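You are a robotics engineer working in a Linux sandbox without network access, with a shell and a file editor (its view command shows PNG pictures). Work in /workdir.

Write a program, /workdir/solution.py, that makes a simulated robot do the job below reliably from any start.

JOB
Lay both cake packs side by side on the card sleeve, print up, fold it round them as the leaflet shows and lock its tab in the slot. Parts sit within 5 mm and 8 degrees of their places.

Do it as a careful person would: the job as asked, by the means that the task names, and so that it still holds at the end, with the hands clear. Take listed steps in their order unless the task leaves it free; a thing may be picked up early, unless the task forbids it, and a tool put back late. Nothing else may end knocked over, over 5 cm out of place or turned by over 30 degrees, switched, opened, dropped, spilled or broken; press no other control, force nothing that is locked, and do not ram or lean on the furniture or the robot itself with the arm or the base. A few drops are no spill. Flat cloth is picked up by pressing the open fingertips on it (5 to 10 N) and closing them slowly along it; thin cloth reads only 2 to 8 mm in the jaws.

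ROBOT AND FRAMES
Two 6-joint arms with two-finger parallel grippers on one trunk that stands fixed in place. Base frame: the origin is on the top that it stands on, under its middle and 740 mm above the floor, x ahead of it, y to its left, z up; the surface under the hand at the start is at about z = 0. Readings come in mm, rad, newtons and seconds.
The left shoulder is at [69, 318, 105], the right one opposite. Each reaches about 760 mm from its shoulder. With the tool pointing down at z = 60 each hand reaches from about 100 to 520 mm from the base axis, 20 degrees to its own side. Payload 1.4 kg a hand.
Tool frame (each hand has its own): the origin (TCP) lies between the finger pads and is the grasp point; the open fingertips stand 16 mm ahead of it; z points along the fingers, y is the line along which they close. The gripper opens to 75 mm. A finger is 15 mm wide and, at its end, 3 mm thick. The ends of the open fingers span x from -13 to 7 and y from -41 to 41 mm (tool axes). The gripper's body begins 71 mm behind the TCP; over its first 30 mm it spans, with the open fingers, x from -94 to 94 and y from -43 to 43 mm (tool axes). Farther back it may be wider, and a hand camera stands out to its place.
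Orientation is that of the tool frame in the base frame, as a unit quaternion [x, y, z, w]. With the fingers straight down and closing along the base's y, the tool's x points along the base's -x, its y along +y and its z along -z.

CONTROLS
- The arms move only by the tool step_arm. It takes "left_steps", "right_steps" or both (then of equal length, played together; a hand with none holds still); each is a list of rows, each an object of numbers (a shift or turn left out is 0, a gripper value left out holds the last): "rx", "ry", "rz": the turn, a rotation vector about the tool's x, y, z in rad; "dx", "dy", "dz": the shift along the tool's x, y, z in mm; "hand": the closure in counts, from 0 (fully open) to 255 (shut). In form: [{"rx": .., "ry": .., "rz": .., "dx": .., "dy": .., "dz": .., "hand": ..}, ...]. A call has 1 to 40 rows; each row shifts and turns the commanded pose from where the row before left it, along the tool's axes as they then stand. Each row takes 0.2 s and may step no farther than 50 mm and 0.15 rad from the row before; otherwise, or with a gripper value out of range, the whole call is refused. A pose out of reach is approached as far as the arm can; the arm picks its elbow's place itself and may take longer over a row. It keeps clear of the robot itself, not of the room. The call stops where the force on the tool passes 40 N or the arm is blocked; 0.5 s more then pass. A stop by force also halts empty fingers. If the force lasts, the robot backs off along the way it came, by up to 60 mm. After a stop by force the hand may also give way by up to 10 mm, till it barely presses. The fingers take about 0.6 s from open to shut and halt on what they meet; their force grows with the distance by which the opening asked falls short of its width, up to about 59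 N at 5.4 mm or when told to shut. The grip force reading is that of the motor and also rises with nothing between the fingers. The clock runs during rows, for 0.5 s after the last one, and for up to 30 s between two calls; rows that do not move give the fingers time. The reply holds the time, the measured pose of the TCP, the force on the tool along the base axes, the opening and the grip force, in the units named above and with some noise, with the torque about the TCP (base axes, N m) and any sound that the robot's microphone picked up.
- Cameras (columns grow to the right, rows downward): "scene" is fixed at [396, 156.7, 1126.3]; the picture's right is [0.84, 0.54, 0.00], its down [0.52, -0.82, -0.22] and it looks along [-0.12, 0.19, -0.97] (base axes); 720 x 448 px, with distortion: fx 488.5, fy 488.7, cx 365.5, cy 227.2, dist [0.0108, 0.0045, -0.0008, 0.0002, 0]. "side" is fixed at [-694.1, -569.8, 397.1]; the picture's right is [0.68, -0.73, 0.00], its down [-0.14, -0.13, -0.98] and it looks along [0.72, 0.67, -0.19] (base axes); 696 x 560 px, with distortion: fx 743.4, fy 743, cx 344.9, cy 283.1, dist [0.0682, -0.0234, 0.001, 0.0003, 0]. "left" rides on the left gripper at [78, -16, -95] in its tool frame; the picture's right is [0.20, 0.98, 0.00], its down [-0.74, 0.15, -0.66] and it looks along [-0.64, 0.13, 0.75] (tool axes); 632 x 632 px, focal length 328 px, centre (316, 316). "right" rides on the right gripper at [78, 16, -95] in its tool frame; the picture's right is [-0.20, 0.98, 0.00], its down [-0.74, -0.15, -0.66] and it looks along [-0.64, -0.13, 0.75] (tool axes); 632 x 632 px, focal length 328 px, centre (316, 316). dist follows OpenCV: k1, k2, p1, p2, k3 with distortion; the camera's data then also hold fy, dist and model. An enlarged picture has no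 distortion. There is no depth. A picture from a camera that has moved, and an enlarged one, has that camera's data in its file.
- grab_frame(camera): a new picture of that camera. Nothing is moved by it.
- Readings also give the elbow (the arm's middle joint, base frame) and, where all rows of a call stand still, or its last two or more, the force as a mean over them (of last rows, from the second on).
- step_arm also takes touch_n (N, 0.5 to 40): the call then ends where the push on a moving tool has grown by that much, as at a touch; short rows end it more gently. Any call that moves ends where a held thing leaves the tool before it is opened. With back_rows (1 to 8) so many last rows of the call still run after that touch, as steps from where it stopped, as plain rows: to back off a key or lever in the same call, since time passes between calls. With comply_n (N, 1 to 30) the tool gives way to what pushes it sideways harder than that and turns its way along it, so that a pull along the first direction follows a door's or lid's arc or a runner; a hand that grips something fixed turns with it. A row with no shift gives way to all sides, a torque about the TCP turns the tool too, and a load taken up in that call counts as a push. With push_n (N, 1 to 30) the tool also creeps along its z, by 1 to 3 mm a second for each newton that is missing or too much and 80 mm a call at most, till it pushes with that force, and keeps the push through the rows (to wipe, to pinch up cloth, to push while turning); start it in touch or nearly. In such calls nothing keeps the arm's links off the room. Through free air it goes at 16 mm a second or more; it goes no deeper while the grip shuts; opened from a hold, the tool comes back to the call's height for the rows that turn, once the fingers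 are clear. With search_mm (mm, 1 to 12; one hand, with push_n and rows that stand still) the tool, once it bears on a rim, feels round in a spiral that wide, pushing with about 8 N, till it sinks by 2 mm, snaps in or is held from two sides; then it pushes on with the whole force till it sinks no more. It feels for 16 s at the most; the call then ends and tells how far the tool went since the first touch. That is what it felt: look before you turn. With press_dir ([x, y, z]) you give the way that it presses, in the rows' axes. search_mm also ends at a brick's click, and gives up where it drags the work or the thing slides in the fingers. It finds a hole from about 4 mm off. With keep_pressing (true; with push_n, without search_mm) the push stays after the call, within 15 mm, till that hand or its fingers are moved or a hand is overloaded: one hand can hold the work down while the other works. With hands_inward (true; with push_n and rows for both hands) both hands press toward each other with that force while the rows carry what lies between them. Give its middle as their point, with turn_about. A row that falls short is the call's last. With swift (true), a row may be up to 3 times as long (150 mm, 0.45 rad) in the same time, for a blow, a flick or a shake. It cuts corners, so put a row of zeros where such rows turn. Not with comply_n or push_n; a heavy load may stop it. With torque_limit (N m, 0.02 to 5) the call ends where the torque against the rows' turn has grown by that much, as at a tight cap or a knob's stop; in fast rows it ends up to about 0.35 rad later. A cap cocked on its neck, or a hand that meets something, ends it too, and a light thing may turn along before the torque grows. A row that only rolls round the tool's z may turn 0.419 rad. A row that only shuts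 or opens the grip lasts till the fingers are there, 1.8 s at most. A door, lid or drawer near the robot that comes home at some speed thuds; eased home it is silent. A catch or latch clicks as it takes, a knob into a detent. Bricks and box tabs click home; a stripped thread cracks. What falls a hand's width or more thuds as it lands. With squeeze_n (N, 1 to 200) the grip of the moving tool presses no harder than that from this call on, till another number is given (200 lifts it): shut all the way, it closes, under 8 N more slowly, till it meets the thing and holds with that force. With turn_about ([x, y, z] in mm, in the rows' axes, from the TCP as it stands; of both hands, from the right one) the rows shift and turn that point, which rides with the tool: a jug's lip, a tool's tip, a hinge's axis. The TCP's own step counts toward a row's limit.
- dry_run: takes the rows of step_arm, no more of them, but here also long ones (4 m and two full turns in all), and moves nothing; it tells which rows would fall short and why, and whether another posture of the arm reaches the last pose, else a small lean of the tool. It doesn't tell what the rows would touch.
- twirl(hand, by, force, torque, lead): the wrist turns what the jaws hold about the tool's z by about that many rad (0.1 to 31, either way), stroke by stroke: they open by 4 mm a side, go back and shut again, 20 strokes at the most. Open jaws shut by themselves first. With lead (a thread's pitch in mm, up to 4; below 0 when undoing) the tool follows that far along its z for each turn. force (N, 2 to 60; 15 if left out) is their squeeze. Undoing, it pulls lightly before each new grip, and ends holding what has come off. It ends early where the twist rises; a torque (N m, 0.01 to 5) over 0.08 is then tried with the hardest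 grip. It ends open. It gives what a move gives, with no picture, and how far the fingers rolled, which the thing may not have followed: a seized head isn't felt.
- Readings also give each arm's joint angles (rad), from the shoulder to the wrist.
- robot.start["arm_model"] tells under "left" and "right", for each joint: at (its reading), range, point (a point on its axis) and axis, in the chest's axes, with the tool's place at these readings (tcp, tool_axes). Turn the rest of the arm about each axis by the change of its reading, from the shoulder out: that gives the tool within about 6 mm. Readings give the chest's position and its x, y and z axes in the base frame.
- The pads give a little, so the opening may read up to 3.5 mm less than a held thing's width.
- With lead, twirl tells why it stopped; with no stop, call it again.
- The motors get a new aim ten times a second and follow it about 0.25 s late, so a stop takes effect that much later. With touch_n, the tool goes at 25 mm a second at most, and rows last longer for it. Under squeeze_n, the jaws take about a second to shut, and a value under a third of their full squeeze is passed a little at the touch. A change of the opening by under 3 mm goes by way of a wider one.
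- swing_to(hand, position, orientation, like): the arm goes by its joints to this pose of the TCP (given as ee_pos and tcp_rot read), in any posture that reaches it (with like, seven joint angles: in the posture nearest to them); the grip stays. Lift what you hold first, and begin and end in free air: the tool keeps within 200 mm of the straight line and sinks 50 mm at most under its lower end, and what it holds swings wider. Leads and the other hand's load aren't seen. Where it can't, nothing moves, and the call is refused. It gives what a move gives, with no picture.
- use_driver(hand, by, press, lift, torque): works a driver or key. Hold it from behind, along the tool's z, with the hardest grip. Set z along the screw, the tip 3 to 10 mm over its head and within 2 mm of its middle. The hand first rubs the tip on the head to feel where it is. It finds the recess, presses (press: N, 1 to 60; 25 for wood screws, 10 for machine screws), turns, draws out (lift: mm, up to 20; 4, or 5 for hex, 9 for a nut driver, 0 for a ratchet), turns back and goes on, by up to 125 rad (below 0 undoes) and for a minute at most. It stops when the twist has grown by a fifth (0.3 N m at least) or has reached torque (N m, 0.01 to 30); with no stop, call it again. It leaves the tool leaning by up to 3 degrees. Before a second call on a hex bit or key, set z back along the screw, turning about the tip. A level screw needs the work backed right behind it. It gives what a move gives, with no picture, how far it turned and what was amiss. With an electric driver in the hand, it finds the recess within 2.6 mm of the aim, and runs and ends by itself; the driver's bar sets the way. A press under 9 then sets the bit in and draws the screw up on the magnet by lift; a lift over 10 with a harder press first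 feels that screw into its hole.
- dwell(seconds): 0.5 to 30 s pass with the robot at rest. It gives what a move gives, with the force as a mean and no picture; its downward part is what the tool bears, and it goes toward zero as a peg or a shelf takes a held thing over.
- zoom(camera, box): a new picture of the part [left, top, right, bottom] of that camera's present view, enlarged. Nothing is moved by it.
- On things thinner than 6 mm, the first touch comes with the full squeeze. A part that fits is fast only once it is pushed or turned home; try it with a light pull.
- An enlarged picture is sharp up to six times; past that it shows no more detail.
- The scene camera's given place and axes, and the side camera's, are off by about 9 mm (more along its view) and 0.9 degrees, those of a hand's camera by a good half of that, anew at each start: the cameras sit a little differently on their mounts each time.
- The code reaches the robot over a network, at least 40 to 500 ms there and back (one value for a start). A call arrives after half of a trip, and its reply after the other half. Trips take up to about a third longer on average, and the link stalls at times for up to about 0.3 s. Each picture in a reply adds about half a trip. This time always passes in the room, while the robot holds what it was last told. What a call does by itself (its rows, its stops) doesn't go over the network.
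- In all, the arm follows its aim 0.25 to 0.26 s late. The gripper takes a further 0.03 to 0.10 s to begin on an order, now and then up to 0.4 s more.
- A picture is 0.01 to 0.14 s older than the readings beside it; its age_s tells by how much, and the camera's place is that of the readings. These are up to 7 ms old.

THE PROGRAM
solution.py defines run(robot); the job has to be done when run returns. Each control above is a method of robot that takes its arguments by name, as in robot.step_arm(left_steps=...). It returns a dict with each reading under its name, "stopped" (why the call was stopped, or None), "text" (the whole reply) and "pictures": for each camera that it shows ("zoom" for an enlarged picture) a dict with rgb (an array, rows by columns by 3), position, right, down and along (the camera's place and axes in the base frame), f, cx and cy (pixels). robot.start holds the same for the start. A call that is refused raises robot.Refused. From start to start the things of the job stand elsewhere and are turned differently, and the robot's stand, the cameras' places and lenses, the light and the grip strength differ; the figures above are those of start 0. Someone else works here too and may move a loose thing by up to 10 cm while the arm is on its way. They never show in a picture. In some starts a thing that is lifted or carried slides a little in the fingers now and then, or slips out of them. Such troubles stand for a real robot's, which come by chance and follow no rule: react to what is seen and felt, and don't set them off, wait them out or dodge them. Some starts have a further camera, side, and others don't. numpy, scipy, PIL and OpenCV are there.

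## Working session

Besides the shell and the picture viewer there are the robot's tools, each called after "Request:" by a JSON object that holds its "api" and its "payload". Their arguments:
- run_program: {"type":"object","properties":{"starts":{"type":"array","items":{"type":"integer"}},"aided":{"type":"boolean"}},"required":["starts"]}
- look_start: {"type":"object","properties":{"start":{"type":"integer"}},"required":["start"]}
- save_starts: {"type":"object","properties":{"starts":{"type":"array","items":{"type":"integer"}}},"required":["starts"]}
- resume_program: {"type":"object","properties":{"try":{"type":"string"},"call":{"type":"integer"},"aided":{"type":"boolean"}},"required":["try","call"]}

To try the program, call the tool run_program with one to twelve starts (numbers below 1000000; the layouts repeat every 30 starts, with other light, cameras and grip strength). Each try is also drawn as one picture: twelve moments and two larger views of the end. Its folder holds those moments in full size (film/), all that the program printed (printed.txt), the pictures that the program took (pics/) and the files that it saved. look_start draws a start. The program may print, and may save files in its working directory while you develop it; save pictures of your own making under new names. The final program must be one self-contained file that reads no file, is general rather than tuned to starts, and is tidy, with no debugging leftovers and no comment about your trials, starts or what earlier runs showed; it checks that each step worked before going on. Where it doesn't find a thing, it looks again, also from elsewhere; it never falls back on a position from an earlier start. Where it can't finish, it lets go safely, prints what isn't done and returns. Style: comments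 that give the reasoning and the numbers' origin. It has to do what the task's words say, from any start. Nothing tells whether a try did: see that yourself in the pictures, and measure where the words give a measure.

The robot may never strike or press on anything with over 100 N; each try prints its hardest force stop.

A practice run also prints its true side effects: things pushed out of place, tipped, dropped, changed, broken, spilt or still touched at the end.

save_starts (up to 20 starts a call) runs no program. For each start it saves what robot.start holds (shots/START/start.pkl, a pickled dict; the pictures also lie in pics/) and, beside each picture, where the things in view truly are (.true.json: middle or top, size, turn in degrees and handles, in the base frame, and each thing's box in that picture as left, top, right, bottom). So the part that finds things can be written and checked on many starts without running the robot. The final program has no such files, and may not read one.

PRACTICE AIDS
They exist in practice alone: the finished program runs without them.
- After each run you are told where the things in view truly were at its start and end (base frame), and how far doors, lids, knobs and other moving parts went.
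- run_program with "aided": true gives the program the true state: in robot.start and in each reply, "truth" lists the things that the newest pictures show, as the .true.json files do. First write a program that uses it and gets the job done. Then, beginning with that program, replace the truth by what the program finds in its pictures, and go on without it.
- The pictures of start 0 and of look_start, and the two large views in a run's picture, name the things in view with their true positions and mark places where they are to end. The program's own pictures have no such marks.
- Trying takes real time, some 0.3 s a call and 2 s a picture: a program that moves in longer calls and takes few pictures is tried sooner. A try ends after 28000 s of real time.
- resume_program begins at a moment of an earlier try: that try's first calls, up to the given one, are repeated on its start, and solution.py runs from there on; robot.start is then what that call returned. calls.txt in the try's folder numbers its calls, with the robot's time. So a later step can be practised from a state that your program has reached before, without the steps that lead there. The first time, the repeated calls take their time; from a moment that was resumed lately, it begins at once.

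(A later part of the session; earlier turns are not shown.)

View /workdir/view/a.jpg

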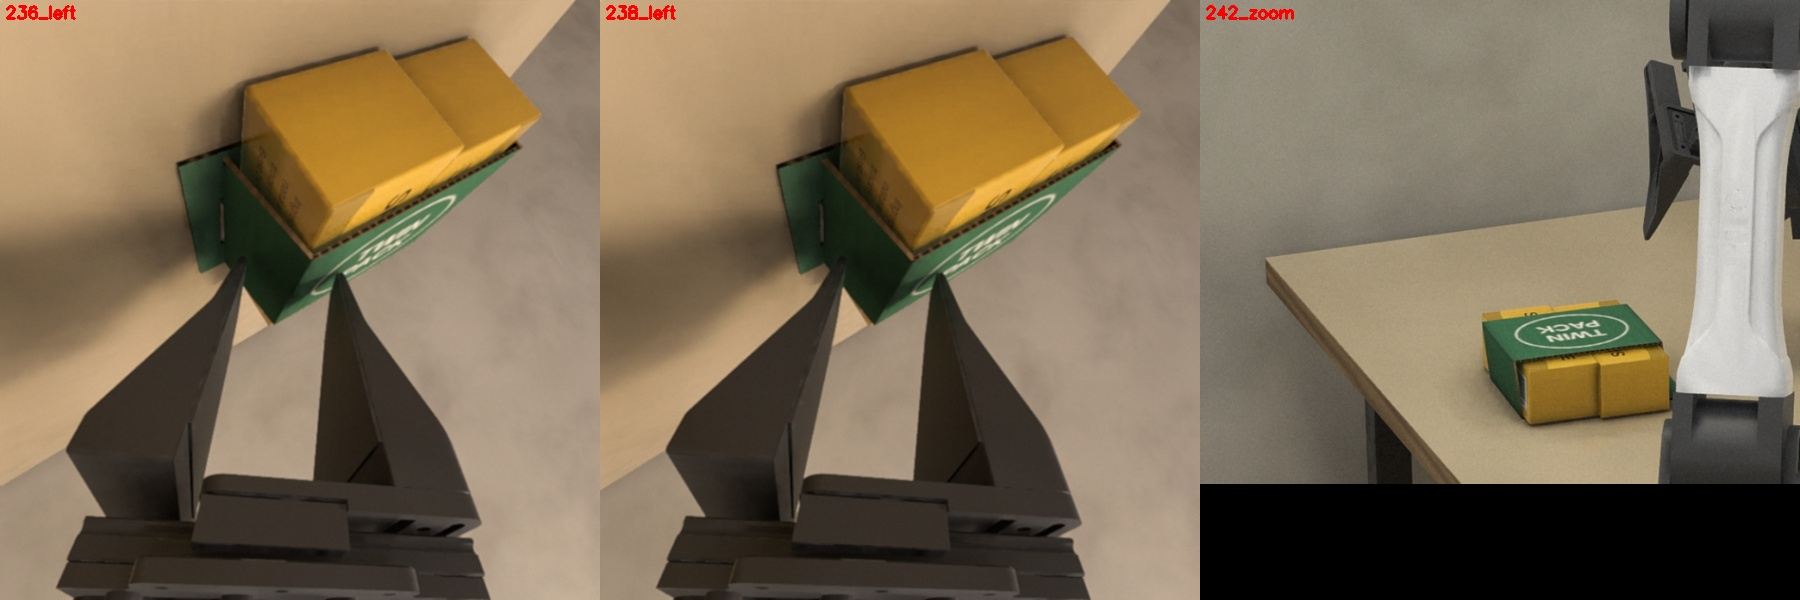

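View /workdir/view/or0.jpg

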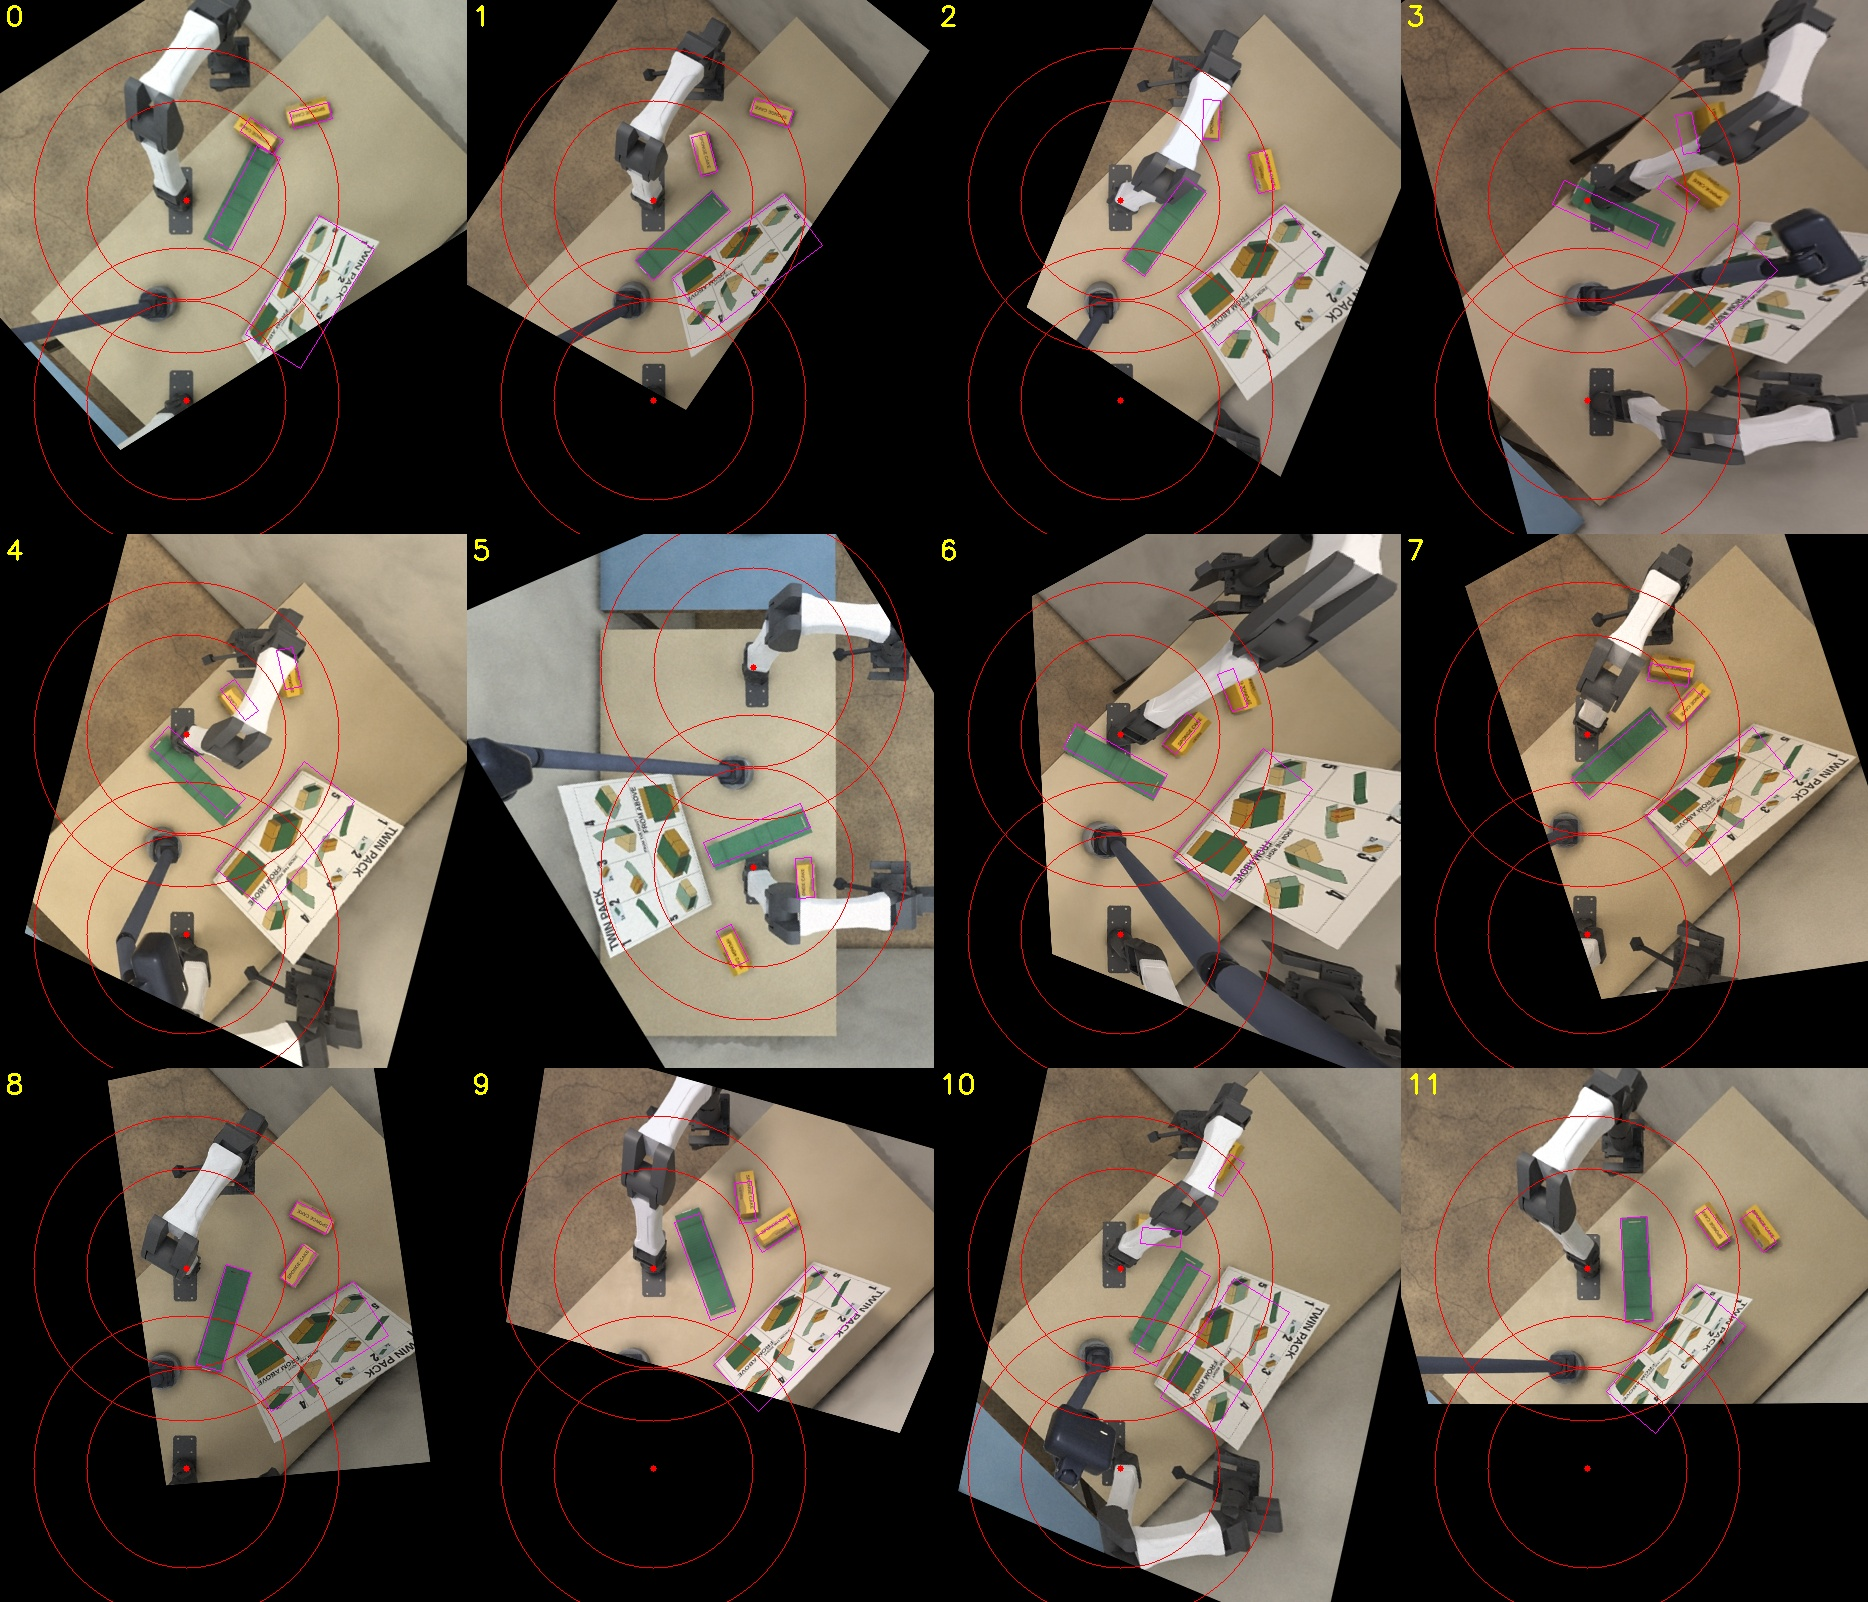

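View /workdir/view/or1.jpg

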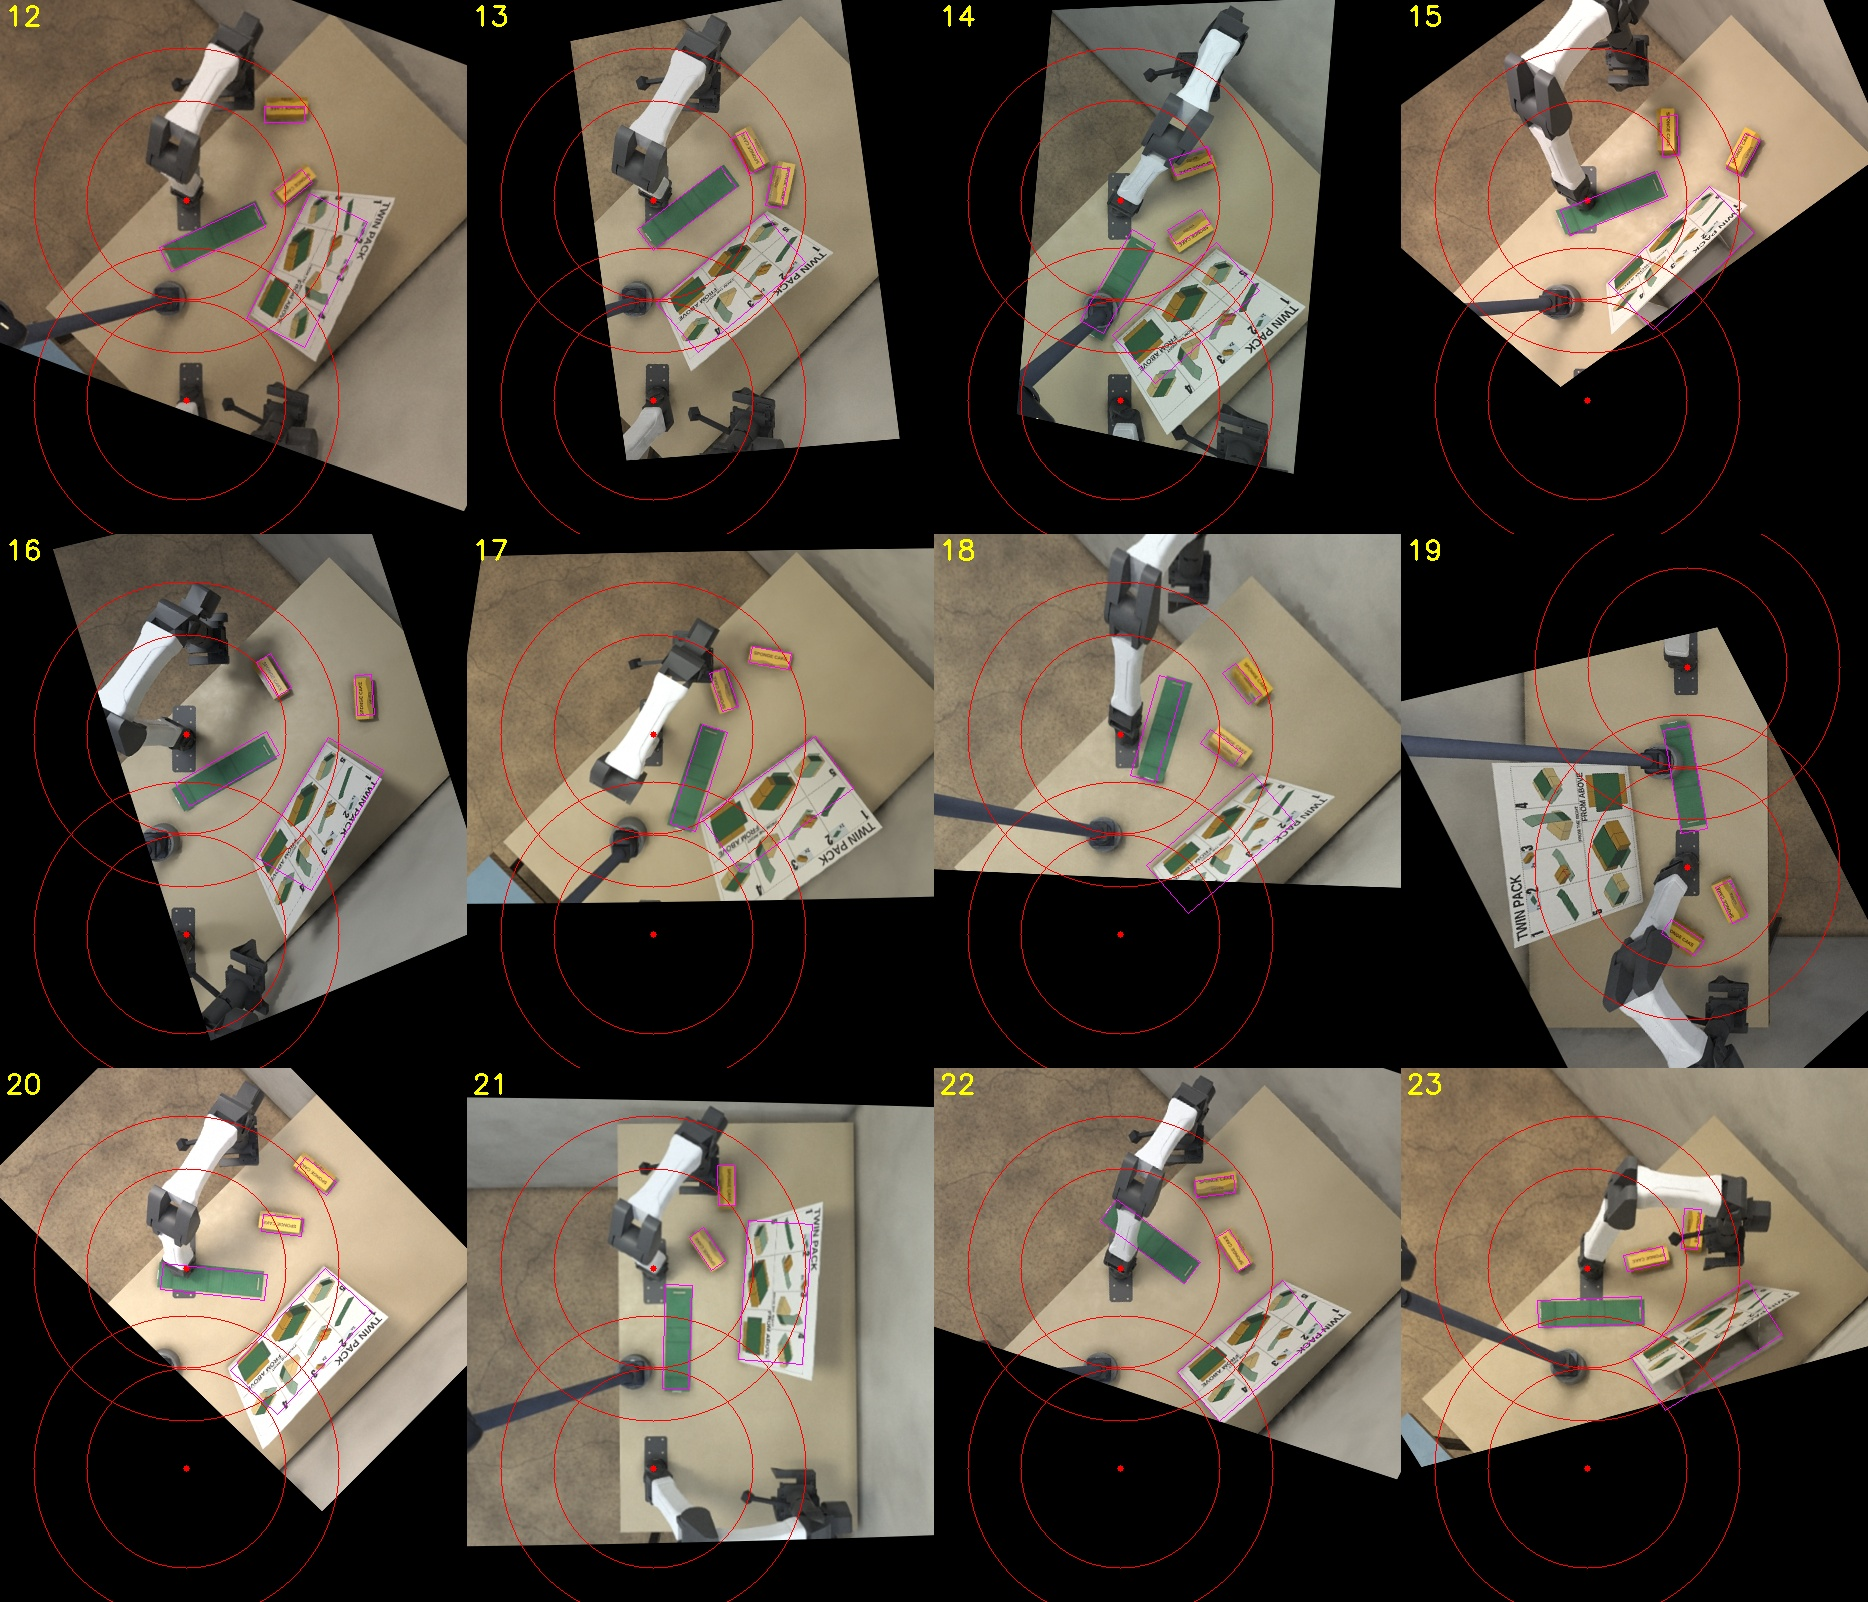

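View /workdir/view/or2.jpg

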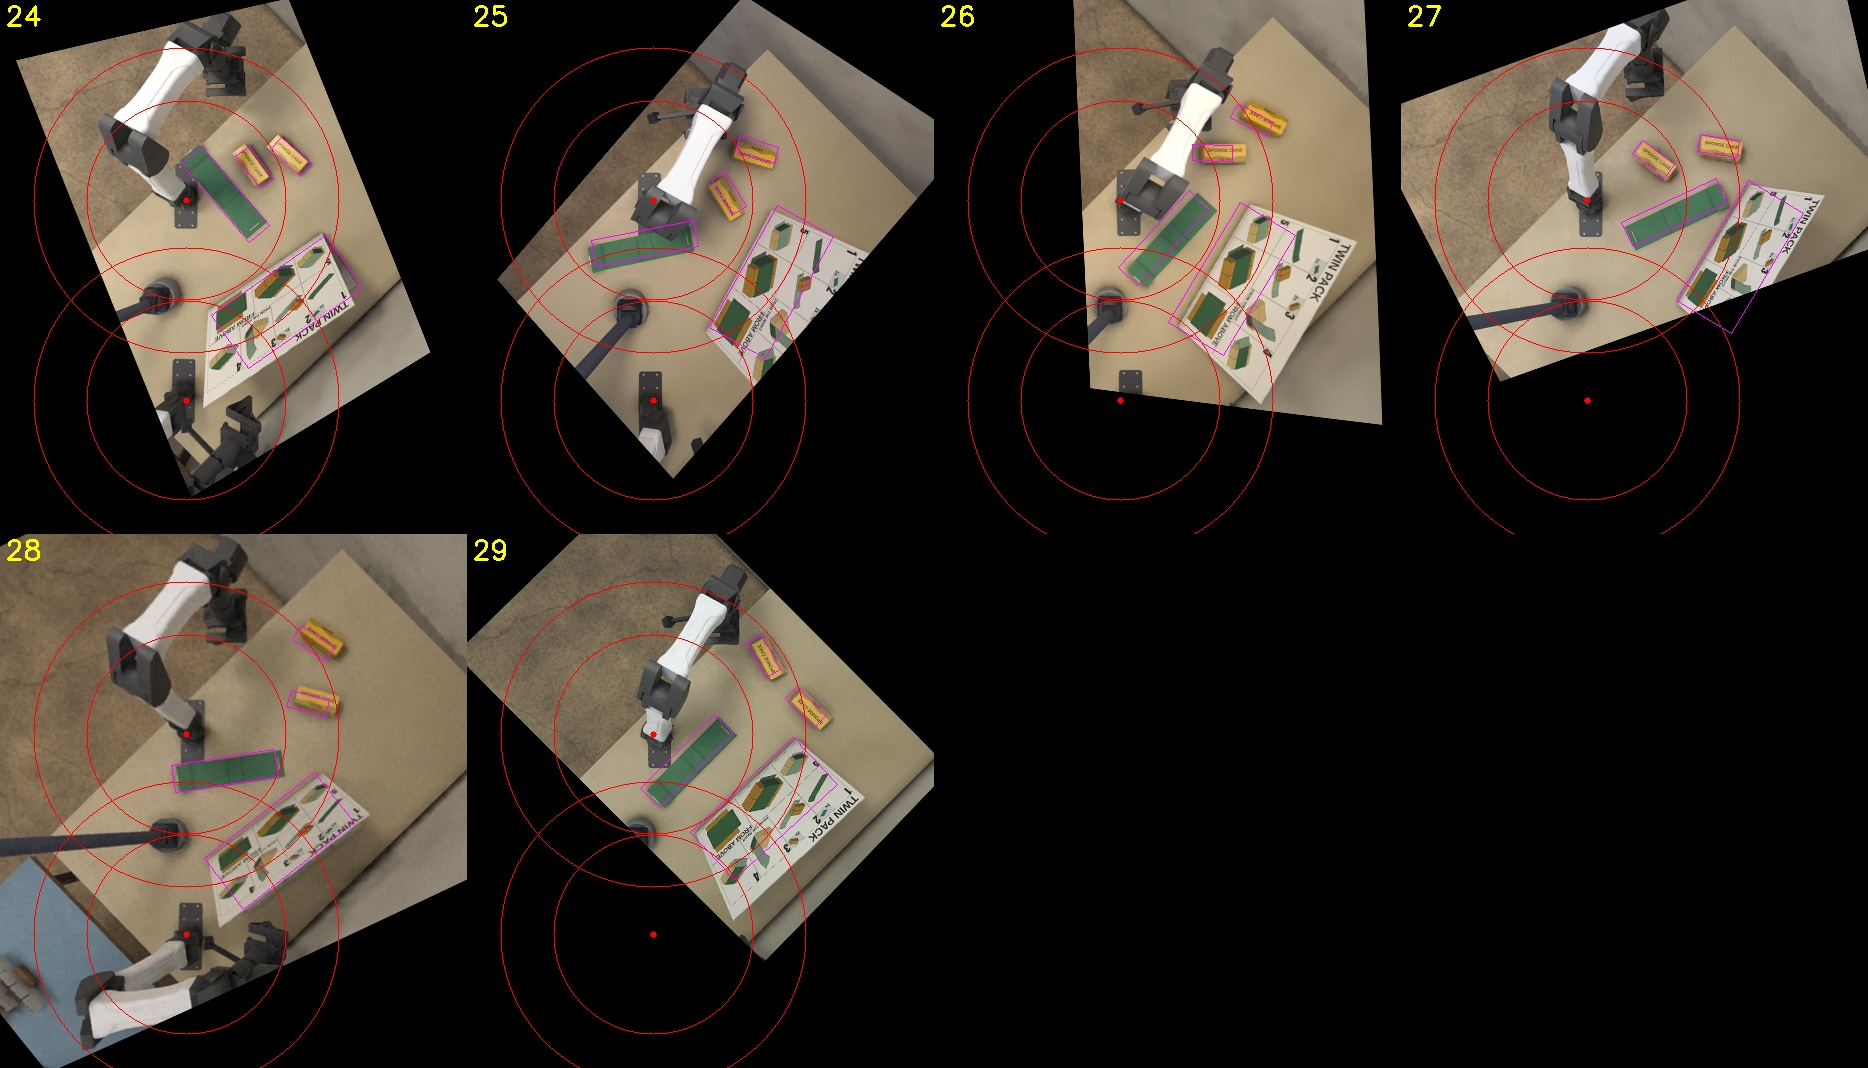

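```bash
cd /workdir; cat dev/ortho.py; cat dev/p2.py; cat dev/vis0.py
```

```text
import sys,json,glob,pickle;sys.path.insert(0,'dev')
exec(open('dev/lib0.py').read())
ims=[]
for s in map(int,sys.argv[1:]):
    st=pickle.load(open(f'shots/{s}/start.pkl','rb'));c=st['pictures']['scene']
    xs=np.arange(-500,900,3.);ys=np.arange(900,-700,-3.)
    if s%30 in(5,19): ys=np.arange(700,-900,-3.);xs=np.arange(-800,600,3.)
    X,Y=np.meshgrid(xs,ys);uv=project(c,np.stack([X,Y,0*X],-1).reshape(-1,3)).reshape(*X.shape,2).astype('f')
    im=cv2.remap(c['rgb'][...,::-1].copy(),uv[...,0],uv[...,1],cv2.INTER_LINEAR)
    px=lambda p:(int((p[0]-xs[0])/3),int((ys[0]-p[1])/3))
    for b in((60,300),(60,-300)):
        cv2.circle(im,px(b),100,(0,0,255),1);cv2.circle(im,px(b),153,(0,0,255),1);cv2.circle(im,px(b),3,(0,0,255),-1)
    T=json.load(open(glob.glob(f'shots/{s}/pics/*scene*.true.json')[0]))['things']
    for t in T:
        if 'size' in t:
            R=Rz(np.radians(t['yaw']));a,b=np.array(t['size'][:2])/2
            pts=[(-a,-b),(252 if 'sleeve' in t['name'] else a,-b),(252 if 'sleeve' in t['name'] else a,b),(-a,b)]
            cv2.polylines(im,[np.array([px(R@[x,y,0]+t['centre']) for x,y in pts])],True,(255,0,255),1)
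    cv2.putText(im,str(s),(5,25),0,0.9,(0,255,255),2);ims.append(im)
while len(ims)%4: ims.append(0*ims[0])
cv2.imwrite('view/a.jpg',np.vstack([np.hstack(ims[i:i+4]) for i in range(0,len(ims),4)]))
import sys,json,glob;sys.path.insert(0,'dev')
from p1 import *
def search(leaf,n,e,amax,psi,cam):
    p,R,W=moves(psi,cam,amax)
    rr,az,yy=np.meshgrid(np.arange(160,520,20),np.arange(-100,90,5),cam*np.arange(70,145,5),indexing='ij')
    rr,az,yy=rr.ravel(),az.ravel(),yy.ravel()
    S=np.stack([60+rr*np.cos(rad(az)),300+rr*np.sin(rad(az)),0*rr],-1);Rs=turn(2,rad(yy+az))
    foot=S[:,None]+apply(Rs[:,None],[[-60,-60,0],[-60,60,0],[60,60,0],[60,-60,0],[150,40,0],[150,-40,0],[255,40,0],[255,-40,0]])
    edge=(e-(foot[:,:4]-[60,300,0])@n).min(1);lg=leaflet_gap(foot,leaf).min(1)
    ok=(edge>15)&(lg>25);S,Rs,rr,az,yy,edge=[x[ok] for x in(S,Rs,rr,az,yy,edge)]
    q=joints_for(S[:,None]+apply(Rs[:,None],p),Rs[:,None]@R,1);m=slack(q).min(-1);ok=m>0.1
    S,Rs,rr,az,yy,edge,q,m=[x[ok] for x in(S,Rs,rr,az,yy,edge,q,m)]
    if not ok.any(): return
    B,r=balls(q,1,50);g=np.minimum(leaflet_gap(B,leaf),np.hypot(B[...,0],B[...,1])-30)-r;g=g.min((1,2))
    sc=np.minimum(np.minimum(g/60,m/0.3),edge/60)
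    i=sc.argmax();print(amax,psi,cam,'n',(g>25).sum(),'r',rr[i],'az',az[i],'rel',yy[i],'S',S[i],'yaw',az[i]+yy[i],'gap',g[i].round(),'m',m[i].round(2),'edge',edge[i].round())
if __name__=='__main__':
  for amax in (140,170):
    for psi in (30,45,55):
        for cam in (1,-1): search([391,76,rad(-137)],np.array([-.707,.707,0]),45,amax,psi,cam)
from scipy.ndimage import map_coordinates
from scipy.optimize import least_squares
def feats(rgb,ref):
    im=rgb.astype(np.float32); b=cv2.GaussianBlur(im,(0,0),0.7)+4
    u=np.log(b[...,1]/b[...,0])-ref[0]; v=np.log(b[...,1]/b[...,2])-ref[1]
    green=(u>0.38)&(v>-0.15); yellow=(v>0.33)&(u<0.12)
    lum=b.mean(2)
    dark=(lum<0.55*ref[2])&~green&~yellow&(v<0.2)
    return dict(green=(im[...,1]-np.exp(ref[0])*im[...,0],green),yellow=(im[...,1]-np.exp(ref[1])*im[...,2],yellow),dark=dark)
def table_ref(rgb):
    b=rgb[:300].reshape(-1,3).astype(np.float32)+4
    return np.median(np.log(b[:,1]/b[:,0])),np.median(np.log(b[:,1]/b[:,2])),np.median(b.mean(1))
def sleeve_edges(d=(0,0,0,0,0,0)):
    x0=-60.5-d[0];h=40+d[1];x3=211.;L=41+d[2];t=np.radians(20);z=2.
    e=np.array([x3+L*np.cos(t)-np.sin(t),0,1+L*np.sin(t)+np.cos(t)])
    P=lambda x,y,z=z:np.array([x,y,z]); Y=np.array([0,1.,0])
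    s0,s1,sh=-48.5+d[3],-44.5+d[4],18.5+d[5]
    return np.array([[P(x0,-h),P(x3,-h)],[P(x3,-h),e-h*Y],[e-h*Y,e-20*Y],[e+20*Y,e+h*Y],[e+h*Y,P(x3,h)],[P(x3,h),P(x0,h)],[P(x0,h),P(x0,-h)]])
BOX=np.array([[i,j,k] for i in(-1,1) for j in(-1,1) for k in(0,1)])
def pack_edges(eye,d=(0,0,0)):
    "silhouette, ccw seen from the eye"
    hx,hy,hz=60+d[0],25+d[1],40+d[2]
    out=[];ids=[]
    for f,(n,c,quad) in enumerate(FACES):
        vis=n@(eye-c)>0
        if vis:
            for k in range(4): ids.append((quad[k],quad[(k+1)%4]))
    return [e for e in ids if e[::-1] not in ids]
def _faces():
    V=BOX*[60,25,40]; out=[]
    for ax in range(3):
        for hi in(0,1):
            idx=[i for i in range(8) if (BOX[i,ax]==1)==hi]; c=V[idx].mean(0); n=np.eye(3)[ax]*(1 if hi else -1)
            a=np.eye(3)[(ax+1)%3]; b=np.cross(n,a)
            idx.sort(key=lambda i:np.arctan2((V[i]-c)@b,(V[i]-c)@a)); out.append((n,c,idx))
    return out
FACES=_faces()
def place(P,pose): return P@Rz(pose[2]).T+[pose[0],pose[1],0]
def find_edges(cam,F,kind,segs,rng,spacing=6):
    "returns seg index, t, measured pixel, normal"
    lin,mask=F[kind]; H,W=mask.shape; out=[]
    for k,(A,B) in enumerate(segs):
        n=max(3,int(np.linalg.norm(B-A)/2)); t=(np.arange(n)+.5)/n; P=A+t[:,None]*(B-A)
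        ok=(P-cam['position'])@cam['along']>30
        if ok.sum()<2: continue
        t,uv=t[ok],project(cam,P[ok])-0.5
        d=uv[-1]-uv[0]; L=np.linalg.norm(d)
        if L<10: continue
        nrm=np.array([-d[1],d[0]])/L; s=(uv-uv[0])@d/L
        keep=np.unique(np.floor(s/spacing),return_index=True)[1]; keep=keep[(s[keep]>3)&(s[keep]<L-3)]
        r=np.arange(-rng-5,rng+6.)
        for i in keep:
            pts=uv[i]+r[:,None]*nrm; ins=(pts[:,0]>0)&(pts[:,0]<W-1)&(pts[:,1]>0)&(pts[:,1]<H-1)
            if ins.sum()<11: continue
            ij=np.clip(np.round(pts).astype(int),0,[W-1,H-1]); m=mask[ij[:,1],ij[:,0]]; dk=F['dark'][ij[:,1],ij[:,0]]
            c=[j for j in np.nonzero(m[4:-6]&~m[5:-5])[0]+4 if m[j-4:j].all() and not m[j+1:j+6].any() and ins[j-4:j+6].all()]
            if not c: continue
            j=min(c,key=lambda j:abs(r[j]))
            if dk[j+2:j+6].any(): continue
            pr=map_coordinates(lin,pts[j-4:j+6,::-1].T,order=1); a,b=pr[:2].mean(),pr[-2:].mean()
            if a-b<8: continue
            off=r[j-4]+2-0.5+np.clip((pr[2:-2]-b)/(a-b),-.2,1.2).sum()
            out.append((k,t[i],*(uv[i]+0.5+off*nrm),*nrm))
    return np.array(out).reshape(-1,6)
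def moved(c,R,p):
    o=dict(c); o['position']=p; o['right'],o['down'],o['along']=R.T; return o
def camR(c):
    R=np.array([c['right'],c['down'],c['along']]).T; U,_,V=np.linalg.svd(R); return U@V
```

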